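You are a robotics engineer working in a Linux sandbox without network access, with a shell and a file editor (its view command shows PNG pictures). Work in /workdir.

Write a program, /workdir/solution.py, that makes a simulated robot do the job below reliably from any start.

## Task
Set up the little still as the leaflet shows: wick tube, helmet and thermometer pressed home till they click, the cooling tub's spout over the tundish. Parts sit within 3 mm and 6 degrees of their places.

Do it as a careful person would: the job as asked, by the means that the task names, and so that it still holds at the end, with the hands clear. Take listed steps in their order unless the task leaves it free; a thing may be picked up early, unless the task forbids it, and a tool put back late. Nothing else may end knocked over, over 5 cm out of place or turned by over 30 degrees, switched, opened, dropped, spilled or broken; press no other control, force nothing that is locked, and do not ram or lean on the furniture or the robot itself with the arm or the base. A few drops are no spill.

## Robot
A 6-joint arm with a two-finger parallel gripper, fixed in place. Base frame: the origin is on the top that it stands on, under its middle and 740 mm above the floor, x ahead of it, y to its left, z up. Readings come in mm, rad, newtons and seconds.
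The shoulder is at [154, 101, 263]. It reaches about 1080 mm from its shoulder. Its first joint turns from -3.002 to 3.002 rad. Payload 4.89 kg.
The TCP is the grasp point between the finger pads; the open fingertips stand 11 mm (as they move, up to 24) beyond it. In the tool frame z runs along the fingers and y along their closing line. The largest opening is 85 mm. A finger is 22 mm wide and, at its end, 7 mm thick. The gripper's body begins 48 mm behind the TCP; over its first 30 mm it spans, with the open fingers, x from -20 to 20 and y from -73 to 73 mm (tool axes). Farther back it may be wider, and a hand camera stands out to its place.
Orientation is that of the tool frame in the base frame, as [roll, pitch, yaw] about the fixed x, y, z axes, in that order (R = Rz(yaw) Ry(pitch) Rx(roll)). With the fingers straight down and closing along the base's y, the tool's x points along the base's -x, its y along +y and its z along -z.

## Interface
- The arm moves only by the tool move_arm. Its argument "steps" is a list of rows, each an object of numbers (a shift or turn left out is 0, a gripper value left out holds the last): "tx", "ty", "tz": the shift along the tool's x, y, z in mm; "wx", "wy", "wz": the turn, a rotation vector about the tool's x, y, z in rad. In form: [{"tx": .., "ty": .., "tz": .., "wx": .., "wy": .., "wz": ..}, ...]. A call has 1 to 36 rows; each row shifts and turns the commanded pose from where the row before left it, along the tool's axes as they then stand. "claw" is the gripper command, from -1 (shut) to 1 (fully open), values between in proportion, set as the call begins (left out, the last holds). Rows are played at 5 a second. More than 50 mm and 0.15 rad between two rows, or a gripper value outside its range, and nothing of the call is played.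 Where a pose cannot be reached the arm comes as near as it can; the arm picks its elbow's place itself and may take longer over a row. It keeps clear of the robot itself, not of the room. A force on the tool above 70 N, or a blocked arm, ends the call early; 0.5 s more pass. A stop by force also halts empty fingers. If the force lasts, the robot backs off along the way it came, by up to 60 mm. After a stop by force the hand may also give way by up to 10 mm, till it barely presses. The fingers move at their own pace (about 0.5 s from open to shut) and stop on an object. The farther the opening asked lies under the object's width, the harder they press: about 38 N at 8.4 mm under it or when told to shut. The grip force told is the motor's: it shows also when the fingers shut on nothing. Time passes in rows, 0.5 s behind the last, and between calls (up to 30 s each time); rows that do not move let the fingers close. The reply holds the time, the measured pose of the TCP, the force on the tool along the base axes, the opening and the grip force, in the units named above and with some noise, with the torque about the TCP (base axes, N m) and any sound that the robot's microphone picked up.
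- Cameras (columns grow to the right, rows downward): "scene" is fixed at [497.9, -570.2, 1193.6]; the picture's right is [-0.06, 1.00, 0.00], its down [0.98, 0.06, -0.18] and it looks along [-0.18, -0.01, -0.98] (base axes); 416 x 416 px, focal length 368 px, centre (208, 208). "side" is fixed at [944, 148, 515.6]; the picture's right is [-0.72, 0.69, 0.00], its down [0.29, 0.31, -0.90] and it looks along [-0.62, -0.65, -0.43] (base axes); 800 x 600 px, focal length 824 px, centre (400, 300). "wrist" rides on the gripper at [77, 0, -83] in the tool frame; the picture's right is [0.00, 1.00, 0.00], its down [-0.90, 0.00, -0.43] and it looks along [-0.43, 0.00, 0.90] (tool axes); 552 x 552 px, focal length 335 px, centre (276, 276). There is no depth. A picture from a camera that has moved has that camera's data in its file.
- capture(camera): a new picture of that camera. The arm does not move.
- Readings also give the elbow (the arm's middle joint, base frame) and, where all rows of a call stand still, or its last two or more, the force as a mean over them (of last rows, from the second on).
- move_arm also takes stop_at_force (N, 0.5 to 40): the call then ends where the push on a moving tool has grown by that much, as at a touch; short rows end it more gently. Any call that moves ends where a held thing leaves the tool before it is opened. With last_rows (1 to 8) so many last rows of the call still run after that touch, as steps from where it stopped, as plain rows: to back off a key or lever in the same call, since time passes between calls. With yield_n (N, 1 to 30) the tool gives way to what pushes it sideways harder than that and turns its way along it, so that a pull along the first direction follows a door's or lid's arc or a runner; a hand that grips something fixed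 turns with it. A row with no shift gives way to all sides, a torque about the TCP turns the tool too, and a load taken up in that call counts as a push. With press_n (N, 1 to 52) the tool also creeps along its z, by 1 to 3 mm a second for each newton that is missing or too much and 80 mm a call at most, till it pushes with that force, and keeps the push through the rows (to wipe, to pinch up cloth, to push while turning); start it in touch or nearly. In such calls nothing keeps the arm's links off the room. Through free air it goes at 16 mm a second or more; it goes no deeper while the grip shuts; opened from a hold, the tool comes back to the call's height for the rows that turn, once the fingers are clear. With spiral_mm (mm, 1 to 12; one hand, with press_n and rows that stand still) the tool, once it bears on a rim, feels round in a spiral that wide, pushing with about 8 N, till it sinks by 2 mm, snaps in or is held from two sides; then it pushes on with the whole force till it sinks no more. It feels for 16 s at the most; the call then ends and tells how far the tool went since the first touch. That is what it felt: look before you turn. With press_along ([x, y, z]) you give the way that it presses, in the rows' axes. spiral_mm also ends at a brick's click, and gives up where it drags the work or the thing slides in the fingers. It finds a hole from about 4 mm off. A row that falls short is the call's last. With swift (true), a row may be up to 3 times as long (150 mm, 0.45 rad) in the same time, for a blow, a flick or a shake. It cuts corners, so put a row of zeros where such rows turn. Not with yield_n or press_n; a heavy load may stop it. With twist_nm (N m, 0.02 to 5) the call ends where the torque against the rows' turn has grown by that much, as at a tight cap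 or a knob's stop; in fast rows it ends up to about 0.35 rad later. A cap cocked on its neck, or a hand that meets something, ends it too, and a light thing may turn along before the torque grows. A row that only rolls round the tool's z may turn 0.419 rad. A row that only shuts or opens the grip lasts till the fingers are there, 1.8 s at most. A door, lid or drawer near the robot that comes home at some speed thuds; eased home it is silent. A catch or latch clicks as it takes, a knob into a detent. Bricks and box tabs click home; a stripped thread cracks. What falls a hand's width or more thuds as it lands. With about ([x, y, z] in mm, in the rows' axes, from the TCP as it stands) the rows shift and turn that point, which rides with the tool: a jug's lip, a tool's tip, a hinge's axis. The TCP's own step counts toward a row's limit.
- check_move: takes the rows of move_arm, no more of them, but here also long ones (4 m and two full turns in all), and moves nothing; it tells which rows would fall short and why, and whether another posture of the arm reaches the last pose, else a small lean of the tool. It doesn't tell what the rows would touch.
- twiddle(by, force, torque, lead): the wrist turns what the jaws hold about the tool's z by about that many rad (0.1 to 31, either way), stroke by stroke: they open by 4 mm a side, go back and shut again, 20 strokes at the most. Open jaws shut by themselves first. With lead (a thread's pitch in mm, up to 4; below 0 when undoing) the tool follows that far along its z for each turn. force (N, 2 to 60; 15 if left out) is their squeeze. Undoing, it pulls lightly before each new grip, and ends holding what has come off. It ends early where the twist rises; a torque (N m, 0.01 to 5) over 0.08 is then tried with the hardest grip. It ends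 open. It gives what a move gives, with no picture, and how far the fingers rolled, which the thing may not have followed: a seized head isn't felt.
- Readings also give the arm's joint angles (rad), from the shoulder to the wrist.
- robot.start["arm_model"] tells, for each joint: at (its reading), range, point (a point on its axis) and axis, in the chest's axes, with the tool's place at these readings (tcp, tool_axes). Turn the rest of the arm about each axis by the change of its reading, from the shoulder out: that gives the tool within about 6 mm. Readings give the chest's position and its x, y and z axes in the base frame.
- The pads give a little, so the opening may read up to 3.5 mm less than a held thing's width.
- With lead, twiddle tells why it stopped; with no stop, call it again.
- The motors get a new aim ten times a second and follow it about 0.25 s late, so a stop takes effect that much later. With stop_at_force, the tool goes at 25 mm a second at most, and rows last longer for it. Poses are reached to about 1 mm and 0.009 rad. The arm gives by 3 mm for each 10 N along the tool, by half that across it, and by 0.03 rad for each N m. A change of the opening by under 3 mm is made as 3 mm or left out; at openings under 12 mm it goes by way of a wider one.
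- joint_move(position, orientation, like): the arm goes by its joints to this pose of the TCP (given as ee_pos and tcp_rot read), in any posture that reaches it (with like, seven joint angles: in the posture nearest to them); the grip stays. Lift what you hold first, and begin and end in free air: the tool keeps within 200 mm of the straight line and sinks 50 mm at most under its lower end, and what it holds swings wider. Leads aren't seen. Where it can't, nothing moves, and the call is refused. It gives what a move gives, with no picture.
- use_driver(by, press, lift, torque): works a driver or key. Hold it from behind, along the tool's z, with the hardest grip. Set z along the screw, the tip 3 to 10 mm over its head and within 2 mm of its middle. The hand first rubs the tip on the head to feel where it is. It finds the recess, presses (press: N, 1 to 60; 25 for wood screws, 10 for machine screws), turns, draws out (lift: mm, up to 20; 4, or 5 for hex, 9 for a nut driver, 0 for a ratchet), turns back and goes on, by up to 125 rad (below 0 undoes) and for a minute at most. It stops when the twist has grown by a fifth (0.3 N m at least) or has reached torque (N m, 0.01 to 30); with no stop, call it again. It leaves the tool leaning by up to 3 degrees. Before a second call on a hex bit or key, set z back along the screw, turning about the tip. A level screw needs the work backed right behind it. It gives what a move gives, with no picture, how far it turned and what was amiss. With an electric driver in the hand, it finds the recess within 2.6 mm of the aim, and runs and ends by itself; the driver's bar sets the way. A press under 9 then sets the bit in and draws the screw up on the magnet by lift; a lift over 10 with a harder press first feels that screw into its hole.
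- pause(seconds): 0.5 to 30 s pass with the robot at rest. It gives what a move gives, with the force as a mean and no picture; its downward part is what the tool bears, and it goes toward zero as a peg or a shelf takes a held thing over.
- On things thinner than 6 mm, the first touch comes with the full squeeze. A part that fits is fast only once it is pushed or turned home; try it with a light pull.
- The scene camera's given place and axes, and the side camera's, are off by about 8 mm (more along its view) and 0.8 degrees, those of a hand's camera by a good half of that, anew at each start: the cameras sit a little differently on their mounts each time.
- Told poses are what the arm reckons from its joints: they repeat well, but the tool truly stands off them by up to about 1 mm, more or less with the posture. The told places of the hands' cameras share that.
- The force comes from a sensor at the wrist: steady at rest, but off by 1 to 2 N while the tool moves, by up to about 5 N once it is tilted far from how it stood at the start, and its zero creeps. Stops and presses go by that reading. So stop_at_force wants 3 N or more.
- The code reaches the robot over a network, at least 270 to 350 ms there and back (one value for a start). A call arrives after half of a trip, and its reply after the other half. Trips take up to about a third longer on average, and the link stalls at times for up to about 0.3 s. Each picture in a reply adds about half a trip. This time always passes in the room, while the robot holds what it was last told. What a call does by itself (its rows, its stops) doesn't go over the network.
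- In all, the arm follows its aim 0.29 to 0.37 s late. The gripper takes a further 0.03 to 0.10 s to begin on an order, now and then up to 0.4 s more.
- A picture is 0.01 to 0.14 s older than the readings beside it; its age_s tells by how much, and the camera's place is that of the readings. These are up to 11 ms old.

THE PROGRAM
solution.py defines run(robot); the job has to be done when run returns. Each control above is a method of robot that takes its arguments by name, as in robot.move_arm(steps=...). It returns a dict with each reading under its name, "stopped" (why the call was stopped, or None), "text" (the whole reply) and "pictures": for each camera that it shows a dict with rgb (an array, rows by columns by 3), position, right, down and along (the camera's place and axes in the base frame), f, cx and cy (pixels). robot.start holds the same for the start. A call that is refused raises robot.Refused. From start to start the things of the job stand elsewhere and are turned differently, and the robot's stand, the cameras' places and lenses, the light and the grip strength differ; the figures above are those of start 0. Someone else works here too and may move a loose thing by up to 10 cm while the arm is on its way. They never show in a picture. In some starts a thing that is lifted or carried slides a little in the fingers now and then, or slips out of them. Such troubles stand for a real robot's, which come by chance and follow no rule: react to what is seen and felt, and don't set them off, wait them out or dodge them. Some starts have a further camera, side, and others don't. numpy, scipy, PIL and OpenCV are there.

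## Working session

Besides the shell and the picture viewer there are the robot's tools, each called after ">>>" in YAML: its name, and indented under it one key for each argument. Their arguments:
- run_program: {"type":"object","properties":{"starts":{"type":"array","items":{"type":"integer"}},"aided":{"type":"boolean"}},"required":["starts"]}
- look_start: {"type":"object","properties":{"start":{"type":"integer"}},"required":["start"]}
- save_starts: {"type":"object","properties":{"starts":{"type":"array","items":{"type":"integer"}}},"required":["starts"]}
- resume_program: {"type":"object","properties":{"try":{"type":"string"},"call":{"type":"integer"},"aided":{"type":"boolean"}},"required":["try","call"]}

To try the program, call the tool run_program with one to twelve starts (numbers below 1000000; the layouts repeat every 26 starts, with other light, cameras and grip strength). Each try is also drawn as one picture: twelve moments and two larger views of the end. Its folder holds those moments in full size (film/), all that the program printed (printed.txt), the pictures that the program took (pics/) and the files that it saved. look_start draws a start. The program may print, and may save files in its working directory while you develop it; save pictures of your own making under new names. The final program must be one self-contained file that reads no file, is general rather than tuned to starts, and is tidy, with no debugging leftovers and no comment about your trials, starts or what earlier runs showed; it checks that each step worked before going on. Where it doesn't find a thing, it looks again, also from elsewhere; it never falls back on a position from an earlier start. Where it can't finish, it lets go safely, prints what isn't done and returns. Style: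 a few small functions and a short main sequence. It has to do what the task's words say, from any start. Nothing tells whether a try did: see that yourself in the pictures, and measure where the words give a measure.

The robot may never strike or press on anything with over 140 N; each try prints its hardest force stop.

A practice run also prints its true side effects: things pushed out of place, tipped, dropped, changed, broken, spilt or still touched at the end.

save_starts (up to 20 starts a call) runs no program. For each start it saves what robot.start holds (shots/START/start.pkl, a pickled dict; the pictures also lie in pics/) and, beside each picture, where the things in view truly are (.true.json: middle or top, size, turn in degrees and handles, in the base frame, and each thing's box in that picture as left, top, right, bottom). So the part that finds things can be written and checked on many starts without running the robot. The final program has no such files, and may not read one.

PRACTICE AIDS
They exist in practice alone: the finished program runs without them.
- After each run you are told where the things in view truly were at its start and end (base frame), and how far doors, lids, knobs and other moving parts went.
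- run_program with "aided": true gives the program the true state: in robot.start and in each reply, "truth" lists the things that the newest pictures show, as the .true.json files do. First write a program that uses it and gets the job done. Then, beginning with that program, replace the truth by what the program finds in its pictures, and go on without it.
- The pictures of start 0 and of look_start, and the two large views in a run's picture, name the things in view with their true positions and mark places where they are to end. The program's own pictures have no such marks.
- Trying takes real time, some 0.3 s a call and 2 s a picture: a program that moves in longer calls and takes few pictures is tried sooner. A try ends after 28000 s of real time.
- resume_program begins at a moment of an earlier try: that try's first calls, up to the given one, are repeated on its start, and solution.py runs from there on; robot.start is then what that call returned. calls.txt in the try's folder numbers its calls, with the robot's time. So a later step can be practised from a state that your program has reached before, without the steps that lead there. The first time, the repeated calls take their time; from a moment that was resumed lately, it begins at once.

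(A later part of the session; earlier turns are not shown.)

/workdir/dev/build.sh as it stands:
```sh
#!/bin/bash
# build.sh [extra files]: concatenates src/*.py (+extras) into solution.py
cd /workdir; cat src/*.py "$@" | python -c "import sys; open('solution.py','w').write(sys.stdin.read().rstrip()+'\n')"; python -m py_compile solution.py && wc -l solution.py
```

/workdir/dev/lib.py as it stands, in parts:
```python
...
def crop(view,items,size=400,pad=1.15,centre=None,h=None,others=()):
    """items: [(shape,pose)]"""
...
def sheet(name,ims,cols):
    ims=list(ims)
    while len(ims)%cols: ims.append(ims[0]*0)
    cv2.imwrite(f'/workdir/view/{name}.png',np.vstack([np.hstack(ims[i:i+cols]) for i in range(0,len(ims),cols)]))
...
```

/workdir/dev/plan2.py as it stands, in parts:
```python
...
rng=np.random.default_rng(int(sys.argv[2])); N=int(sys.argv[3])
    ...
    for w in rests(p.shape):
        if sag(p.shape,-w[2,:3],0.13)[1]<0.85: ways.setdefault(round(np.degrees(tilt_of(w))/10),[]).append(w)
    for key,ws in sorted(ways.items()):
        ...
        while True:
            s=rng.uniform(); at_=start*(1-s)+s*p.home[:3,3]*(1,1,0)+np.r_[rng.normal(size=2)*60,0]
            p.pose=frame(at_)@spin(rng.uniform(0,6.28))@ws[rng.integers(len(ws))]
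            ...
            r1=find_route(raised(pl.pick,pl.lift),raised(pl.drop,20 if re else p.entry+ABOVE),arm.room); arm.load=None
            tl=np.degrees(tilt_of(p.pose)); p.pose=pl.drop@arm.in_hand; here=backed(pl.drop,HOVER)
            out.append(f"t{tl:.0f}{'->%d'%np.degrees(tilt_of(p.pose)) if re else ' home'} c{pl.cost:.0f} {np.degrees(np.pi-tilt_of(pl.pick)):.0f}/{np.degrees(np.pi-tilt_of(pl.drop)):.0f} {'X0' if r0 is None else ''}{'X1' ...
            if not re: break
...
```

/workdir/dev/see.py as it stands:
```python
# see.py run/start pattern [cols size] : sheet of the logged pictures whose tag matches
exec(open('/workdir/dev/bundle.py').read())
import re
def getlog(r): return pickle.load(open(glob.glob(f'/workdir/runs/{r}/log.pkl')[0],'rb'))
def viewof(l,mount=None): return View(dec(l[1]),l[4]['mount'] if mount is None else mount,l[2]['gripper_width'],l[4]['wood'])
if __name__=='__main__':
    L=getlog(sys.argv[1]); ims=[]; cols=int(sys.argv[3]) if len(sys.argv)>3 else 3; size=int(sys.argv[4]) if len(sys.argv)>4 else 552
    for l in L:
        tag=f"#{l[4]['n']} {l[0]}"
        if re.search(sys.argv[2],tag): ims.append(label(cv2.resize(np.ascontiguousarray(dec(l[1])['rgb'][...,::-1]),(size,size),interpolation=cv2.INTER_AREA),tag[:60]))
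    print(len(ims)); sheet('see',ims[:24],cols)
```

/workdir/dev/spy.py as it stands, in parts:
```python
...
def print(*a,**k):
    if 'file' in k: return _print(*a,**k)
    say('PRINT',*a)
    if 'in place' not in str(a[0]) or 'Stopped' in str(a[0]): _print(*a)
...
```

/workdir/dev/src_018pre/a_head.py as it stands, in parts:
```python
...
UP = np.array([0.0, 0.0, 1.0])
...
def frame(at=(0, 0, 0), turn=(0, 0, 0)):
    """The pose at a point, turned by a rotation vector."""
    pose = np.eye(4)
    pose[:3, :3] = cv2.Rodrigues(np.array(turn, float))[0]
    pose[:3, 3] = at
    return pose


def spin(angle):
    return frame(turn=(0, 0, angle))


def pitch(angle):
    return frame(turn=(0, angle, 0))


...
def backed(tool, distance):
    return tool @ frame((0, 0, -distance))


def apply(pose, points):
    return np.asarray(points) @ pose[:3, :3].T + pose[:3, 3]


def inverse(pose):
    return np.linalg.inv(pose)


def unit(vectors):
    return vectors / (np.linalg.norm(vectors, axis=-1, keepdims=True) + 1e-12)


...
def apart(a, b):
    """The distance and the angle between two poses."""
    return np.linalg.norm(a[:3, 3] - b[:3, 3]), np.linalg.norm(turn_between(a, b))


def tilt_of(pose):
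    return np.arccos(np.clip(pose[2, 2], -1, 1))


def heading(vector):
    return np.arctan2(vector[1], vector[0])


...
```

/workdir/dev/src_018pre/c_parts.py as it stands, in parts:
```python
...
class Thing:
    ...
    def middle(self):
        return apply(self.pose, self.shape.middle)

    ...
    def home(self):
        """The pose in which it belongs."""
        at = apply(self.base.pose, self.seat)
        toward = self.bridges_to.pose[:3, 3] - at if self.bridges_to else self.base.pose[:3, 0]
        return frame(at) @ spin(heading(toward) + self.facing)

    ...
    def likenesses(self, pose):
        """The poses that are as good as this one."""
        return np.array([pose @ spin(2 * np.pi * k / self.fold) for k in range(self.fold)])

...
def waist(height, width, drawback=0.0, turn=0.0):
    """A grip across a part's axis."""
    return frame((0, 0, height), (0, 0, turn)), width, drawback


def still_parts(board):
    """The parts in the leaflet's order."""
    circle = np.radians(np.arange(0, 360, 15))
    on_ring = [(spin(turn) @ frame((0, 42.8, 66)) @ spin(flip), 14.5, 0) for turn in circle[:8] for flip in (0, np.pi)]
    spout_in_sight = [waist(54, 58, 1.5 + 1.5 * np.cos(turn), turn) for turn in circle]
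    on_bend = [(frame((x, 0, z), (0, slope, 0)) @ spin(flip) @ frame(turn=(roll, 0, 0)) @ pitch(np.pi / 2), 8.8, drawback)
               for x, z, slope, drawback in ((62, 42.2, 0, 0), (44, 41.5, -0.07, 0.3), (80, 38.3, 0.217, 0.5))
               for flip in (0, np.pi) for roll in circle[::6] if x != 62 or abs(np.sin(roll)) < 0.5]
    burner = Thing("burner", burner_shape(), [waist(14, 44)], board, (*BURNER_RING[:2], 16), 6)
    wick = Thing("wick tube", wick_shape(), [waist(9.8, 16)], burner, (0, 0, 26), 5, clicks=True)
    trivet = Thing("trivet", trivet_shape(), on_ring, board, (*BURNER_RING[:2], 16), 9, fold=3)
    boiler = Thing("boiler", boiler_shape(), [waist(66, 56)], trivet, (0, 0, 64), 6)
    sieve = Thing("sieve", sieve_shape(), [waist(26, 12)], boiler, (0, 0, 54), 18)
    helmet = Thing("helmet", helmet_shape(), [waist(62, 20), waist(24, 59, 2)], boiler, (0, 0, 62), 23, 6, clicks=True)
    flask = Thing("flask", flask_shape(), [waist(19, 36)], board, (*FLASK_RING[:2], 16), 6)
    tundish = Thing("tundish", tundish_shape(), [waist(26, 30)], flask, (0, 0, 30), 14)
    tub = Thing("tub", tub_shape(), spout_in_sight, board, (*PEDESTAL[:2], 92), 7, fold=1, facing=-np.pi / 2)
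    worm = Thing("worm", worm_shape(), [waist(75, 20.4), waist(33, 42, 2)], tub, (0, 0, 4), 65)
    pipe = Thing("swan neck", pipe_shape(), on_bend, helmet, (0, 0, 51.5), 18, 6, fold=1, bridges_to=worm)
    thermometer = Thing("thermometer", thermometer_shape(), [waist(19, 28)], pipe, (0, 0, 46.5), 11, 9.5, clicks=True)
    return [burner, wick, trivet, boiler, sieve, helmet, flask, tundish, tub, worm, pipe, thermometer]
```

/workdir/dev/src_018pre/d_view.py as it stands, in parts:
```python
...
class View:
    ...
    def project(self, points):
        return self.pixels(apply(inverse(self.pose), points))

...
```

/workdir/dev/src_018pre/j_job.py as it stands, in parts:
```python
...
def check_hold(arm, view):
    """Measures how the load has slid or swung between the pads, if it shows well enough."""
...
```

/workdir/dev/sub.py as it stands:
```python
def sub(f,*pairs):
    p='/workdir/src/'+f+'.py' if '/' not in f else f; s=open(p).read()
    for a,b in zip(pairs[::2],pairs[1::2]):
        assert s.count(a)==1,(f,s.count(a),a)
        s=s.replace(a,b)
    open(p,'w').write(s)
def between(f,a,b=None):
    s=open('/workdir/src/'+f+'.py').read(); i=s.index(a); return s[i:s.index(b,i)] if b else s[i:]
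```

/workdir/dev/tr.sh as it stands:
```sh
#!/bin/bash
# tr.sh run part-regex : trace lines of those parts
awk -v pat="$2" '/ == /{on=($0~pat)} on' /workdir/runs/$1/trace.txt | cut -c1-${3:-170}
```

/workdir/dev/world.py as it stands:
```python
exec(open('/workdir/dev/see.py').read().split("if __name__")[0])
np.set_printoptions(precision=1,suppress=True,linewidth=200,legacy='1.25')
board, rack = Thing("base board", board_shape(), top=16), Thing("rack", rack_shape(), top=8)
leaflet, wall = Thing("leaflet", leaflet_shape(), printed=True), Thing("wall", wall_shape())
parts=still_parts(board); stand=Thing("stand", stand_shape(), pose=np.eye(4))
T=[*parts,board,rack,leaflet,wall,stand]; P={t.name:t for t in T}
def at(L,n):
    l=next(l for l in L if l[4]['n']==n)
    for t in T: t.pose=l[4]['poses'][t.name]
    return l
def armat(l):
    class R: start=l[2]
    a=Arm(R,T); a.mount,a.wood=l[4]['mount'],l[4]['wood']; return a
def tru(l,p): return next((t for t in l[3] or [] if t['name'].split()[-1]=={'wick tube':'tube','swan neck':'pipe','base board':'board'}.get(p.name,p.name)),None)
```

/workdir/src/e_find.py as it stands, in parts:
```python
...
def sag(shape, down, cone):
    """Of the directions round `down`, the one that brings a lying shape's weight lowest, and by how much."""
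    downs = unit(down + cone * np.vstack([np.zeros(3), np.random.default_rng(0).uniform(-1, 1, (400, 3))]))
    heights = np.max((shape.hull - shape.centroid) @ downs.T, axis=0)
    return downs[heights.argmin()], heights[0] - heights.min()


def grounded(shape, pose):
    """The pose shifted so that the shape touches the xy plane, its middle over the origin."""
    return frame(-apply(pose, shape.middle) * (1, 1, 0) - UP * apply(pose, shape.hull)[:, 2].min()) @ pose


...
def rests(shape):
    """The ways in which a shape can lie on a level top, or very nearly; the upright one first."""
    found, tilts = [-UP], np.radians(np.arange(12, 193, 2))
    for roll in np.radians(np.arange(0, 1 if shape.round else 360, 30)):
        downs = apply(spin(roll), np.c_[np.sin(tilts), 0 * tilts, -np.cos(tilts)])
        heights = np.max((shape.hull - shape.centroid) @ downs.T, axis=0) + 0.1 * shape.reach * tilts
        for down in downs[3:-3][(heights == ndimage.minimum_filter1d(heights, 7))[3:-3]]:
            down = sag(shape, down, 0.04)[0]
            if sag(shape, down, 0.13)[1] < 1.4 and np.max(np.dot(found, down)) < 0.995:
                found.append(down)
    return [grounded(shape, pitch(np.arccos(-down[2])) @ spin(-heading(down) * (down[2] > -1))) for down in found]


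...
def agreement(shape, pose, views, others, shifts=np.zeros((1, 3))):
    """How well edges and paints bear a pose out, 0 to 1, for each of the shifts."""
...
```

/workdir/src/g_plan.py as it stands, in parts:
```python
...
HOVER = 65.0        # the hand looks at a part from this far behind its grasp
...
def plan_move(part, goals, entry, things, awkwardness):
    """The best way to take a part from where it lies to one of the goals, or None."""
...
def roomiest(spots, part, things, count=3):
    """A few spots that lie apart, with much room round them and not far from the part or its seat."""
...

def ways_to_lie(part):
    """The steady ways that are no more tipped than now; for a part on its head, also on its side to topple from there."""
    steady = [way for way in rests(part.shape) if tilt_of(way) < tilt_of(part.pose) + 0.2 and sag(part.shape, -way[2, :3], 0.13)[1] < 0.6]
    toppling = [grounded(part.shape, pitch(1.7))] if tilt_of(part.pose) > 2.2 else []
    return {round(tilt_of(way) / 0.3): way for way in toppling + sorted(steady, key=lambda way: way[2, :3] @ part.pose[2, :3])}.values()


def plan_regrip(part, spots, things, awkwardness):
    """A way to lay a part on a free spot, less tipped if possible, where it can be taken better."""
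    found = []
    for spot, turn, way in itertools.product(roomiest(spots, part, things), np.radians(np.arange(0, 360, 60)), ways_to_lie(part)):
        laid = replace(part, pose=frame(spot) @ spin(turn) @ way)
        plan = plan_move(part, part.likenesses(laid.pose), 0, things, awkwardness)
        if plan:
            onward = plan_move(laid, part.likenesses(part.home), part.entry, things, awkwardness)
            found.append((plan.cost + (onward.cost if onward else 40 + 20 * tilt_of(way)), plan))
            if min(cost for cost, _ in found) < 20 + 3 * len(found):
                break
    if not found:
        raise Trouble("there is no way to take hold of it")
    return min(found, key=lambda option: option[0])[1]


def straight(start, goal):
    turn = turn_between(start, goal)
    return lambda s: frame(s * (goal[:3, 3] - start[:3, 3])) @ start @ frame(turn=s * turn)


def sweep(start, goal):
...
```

```bash
cd /workdir && export OMP_NUM_THREADS=1 OPENBLAS_NUM_THREADS=1; cat /tmp/p1.txt /tmp/p2.txt | grep -E "trivet|wick|thermo"; pkill -f plan2.py; python - <<'E'
exec(open('dev/sub.py').read())
sub('e_find','''def grounded(shape, pose):
    """The pose shifted so that the shape touches the xy plane, its middle over the origin."""
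    return frame(''','''def grounded(shape, down):
    """The pose of a shape on the xy plane, its middle over the origin, with this direction of its own pointing down."""
    pose = pitch(np.arccos(-down[2])) @ spin(-heading(down) * (down[2] > -1))
    return frame(''',
"[grounded(shape, pitch(np.arccos(-down[2])) @ spin(-heading(down) * (down[2] > -1))) for down in found]","[grounded(shape, down) for down in found]")
sub('g_plan',between('g_plan','def ways_to_lie','    if not found:'),'''def ways_to_lie(part):
    """(how to set a part down, how it then comes to rest): less tipped than now, or as now if that is steady."""
    shape, tilt, ways = part.shape, tilt_of(part.pose), {}
    for way in sorted(rests(shape), key=lambda way: way[2, :3] @ part.pose[2, :3]):
        if tilt_of(way) < tilt + 0.2 and sag(shape, -way[2, :3], 0.13)[1] < 0.6:
            ways[round(tilt_of(way) / 0.2)] = way, way
    toppling = []
    for slant in (0.6, 1.0, 1.7):
        down = first = apply(spin(heading(-part.pose[2, :3])), (np.sin(slant), 0, -np.cos(slant)))
        for _ in range(25):
            down = sag(shape, down, 0.1)[0]
        if max(slant, np.arccos(-down[2])) < tilt - 0.4:
            toppling.append((grounded(shape, first), grounded(shape, down)))
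    return [*ways.values(), *toppling]


def plan_regrip(part, spots, things, awkwardness):
    """A way to lay a part on a free spot from which it can be taken better."""
    found, turns = [], np.radians(np.arange(0, 360, 60))
    for spot, turn, (way, rest) in itertools.product(roomiest(spots, part, things), turns, ways_to_lie(part)):
        place = frame(spot) @ spin(turn)
        plan = plan_move(part, part.likenesses(place @ way), 0, things, awkwardness)
        if plan:
            onward = plan_move(replace(part, pose=place @ rest), part.likenesses(part.home), part.entry, things, awkwardness)
            found.append((plan.cost + 8 * (way is not rest) + (onward.cost if onward else 40 + 20 * tilt_of(rest)), plan))
            if min(cost for cost, _ in found) < 20 + 3 * len(found):
                break
''')
sub('g_plan','''    for slant in (0.6, 1.0, 1.7):
        down = first = apply(spin(heading(-part.pose[2, :3])), (np.sin(slant), 0, -np.cos(slant)))''','''    for lean in (0.6, 1.0, 1.7):
        down = first = apply(spin(heading(-part.pose[2, :3])), (np.sin(lean), 0, -np.cos(lean)))''',"if max(slant, np","if max(lean, np")
sub('c_parts',"[waist(66, 56)]","[waist(66, 56), waist(3, 72, 12)]","[waist(26, 12)]","[waist(26, 12), waist(1.5, 44, 8)]")
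sub('/workdir/dev/plan2.py',"""p.pose=pl.drop@arm.in_hand; here=backed(pl.drop,HOVER)
""","""p.pose=pl.drop@arm.in_hand; here=backed(pl.drop,HOVER); mid=np.degrees(tilt_of(p.pose))
            if re:
                d=-p.pose[2,:3]
                for _ in range(25): d=sag(p.shape,d,0.1)[0]
                ax=np.cross(p.pose[:3,:3]@d,-UP); q=frame(turn=unit(ax)*np.arccos(np.clip(-(p.pose[:3,:3]@d)[2],-1,1)))@p.pose
                p.pose=frame((p.middle-apply(q,p.shape.middle))*(1,1,0)-UP*apply(q,p.shape.hull)[:,2].min())@q
""","""{'->%d'%np.degrees(tilt_of(p.pose)) if re""","""{'->%d/%d'%(mid,np.degrees(tilt_of(p.pose))) if re""",
"at_=start*(1-s)+s*p.home[:3,3]*(1,1,0)+np.r_[rng.normal(size=2)*60,0]","at_=start*(1-s)+s*p.home[:3,3]*(1,1,0)+np.r_[rng.normal(size=2)*50,0]")
E
cat > /tmp/t1.py <<'E'
exec(open('/workdir/dev/world.py').read())
for p in parts:
    p.pose=pitch(np.pi-0.01)
    print(p.name,[(round(np.degrees(tilt_of(a))),round(np.degrees(tilt_of(b)))) for a,b in ways_to_lie(p)])
E
python /tmp/t1.py
nohup python dev/plan2.py 017_start48 3 1 trivet > /tmp/p1.txt 2>&1 &
nohup python dev/plan2.py 017_start48 3 1 sieve boiler wick thermo tundish > /tmp/p2.txt 2>&1 &
sleep 400; cat /tmp/p1.txt /tmp/p2.txt
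```

```text
trivet r1028 | t69 NONE 555s
trivet r645 | t82 NONE 435s
thermo r779 | t48 home c5 18/30  3+0s
thermo r601 | t90 home c24 21/105  28+3s
burner [(0, 0), (90, 90), (139, 139), (180, 180), (34, 0), (57, 0), (97, 90)]
wick tube [(0, 0), (49, 49), (90, 90), (141, 141), (180, 180), (34, 49), (57, 49), (97, 90)]
trivet [(0, 0), (69, 69), (83, 83), (89, 89), (180, 180), (34, 69), (57, 69), (97, 69)]
boiler [(0, 0), (121, 121), (180, 180), (34, 0), (57, 0), (97, 121)]
sieve [(0, 0), (120, 120), (180, 180), (34, 0), (57, 0), (97, 120)]
helmet [(0, 0), (84, 84), (105, 105), (116, 116), (180, 180), (34, 0), (57, 116), (97, 116)]
flask [(0, 0), (90, 90), (180, 180), (34, 0), (57, 90), (97, 90)]
tundish [(0, 0), (62, 62), (180, 180), (34, 62), (57, 62), (97, 62)]
tub [(0, 0), (90, 90), (121, 121), (180, 180), (34, 0), (57, 0), (97, 90)]
worm [(0, 0), (90, 90), (180, 180), (34, 90), (57, 90), (97, 90)]
swan neck [(90, 90), (155, 155), (165, 165), (168, 168), (34, 90), (57, 90), (97, 90)]
thermometer [(0, 0), (48, 48), (90, 90), (180, 180), (34, 48), (57, 49), (97, 90)]
trivet r913 | t69 home c7 24/45  3+3s
sieve r643 | t120->57/0 c13 45/18  28+1s | t0 home c4 0/0  1+1s
sieve r603 | t180->57/0 c27 45/78  104+1s | t0 home c4 0/0  1+1s
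boiler r811 | t73 home c7 30/45  0+1s
boiler r737 | t121 home c18 34/90  2+2s
boiler r644 | t180->120/120 c24 45/18  15+1s | t121 home c14 61/60  1+5s
wick t r336 | t49 home c18 35/15  38+2s
wick t r587 | t90->49/49 c10 0/41  50+1s | t49 home c12 34/15  37+1s
```

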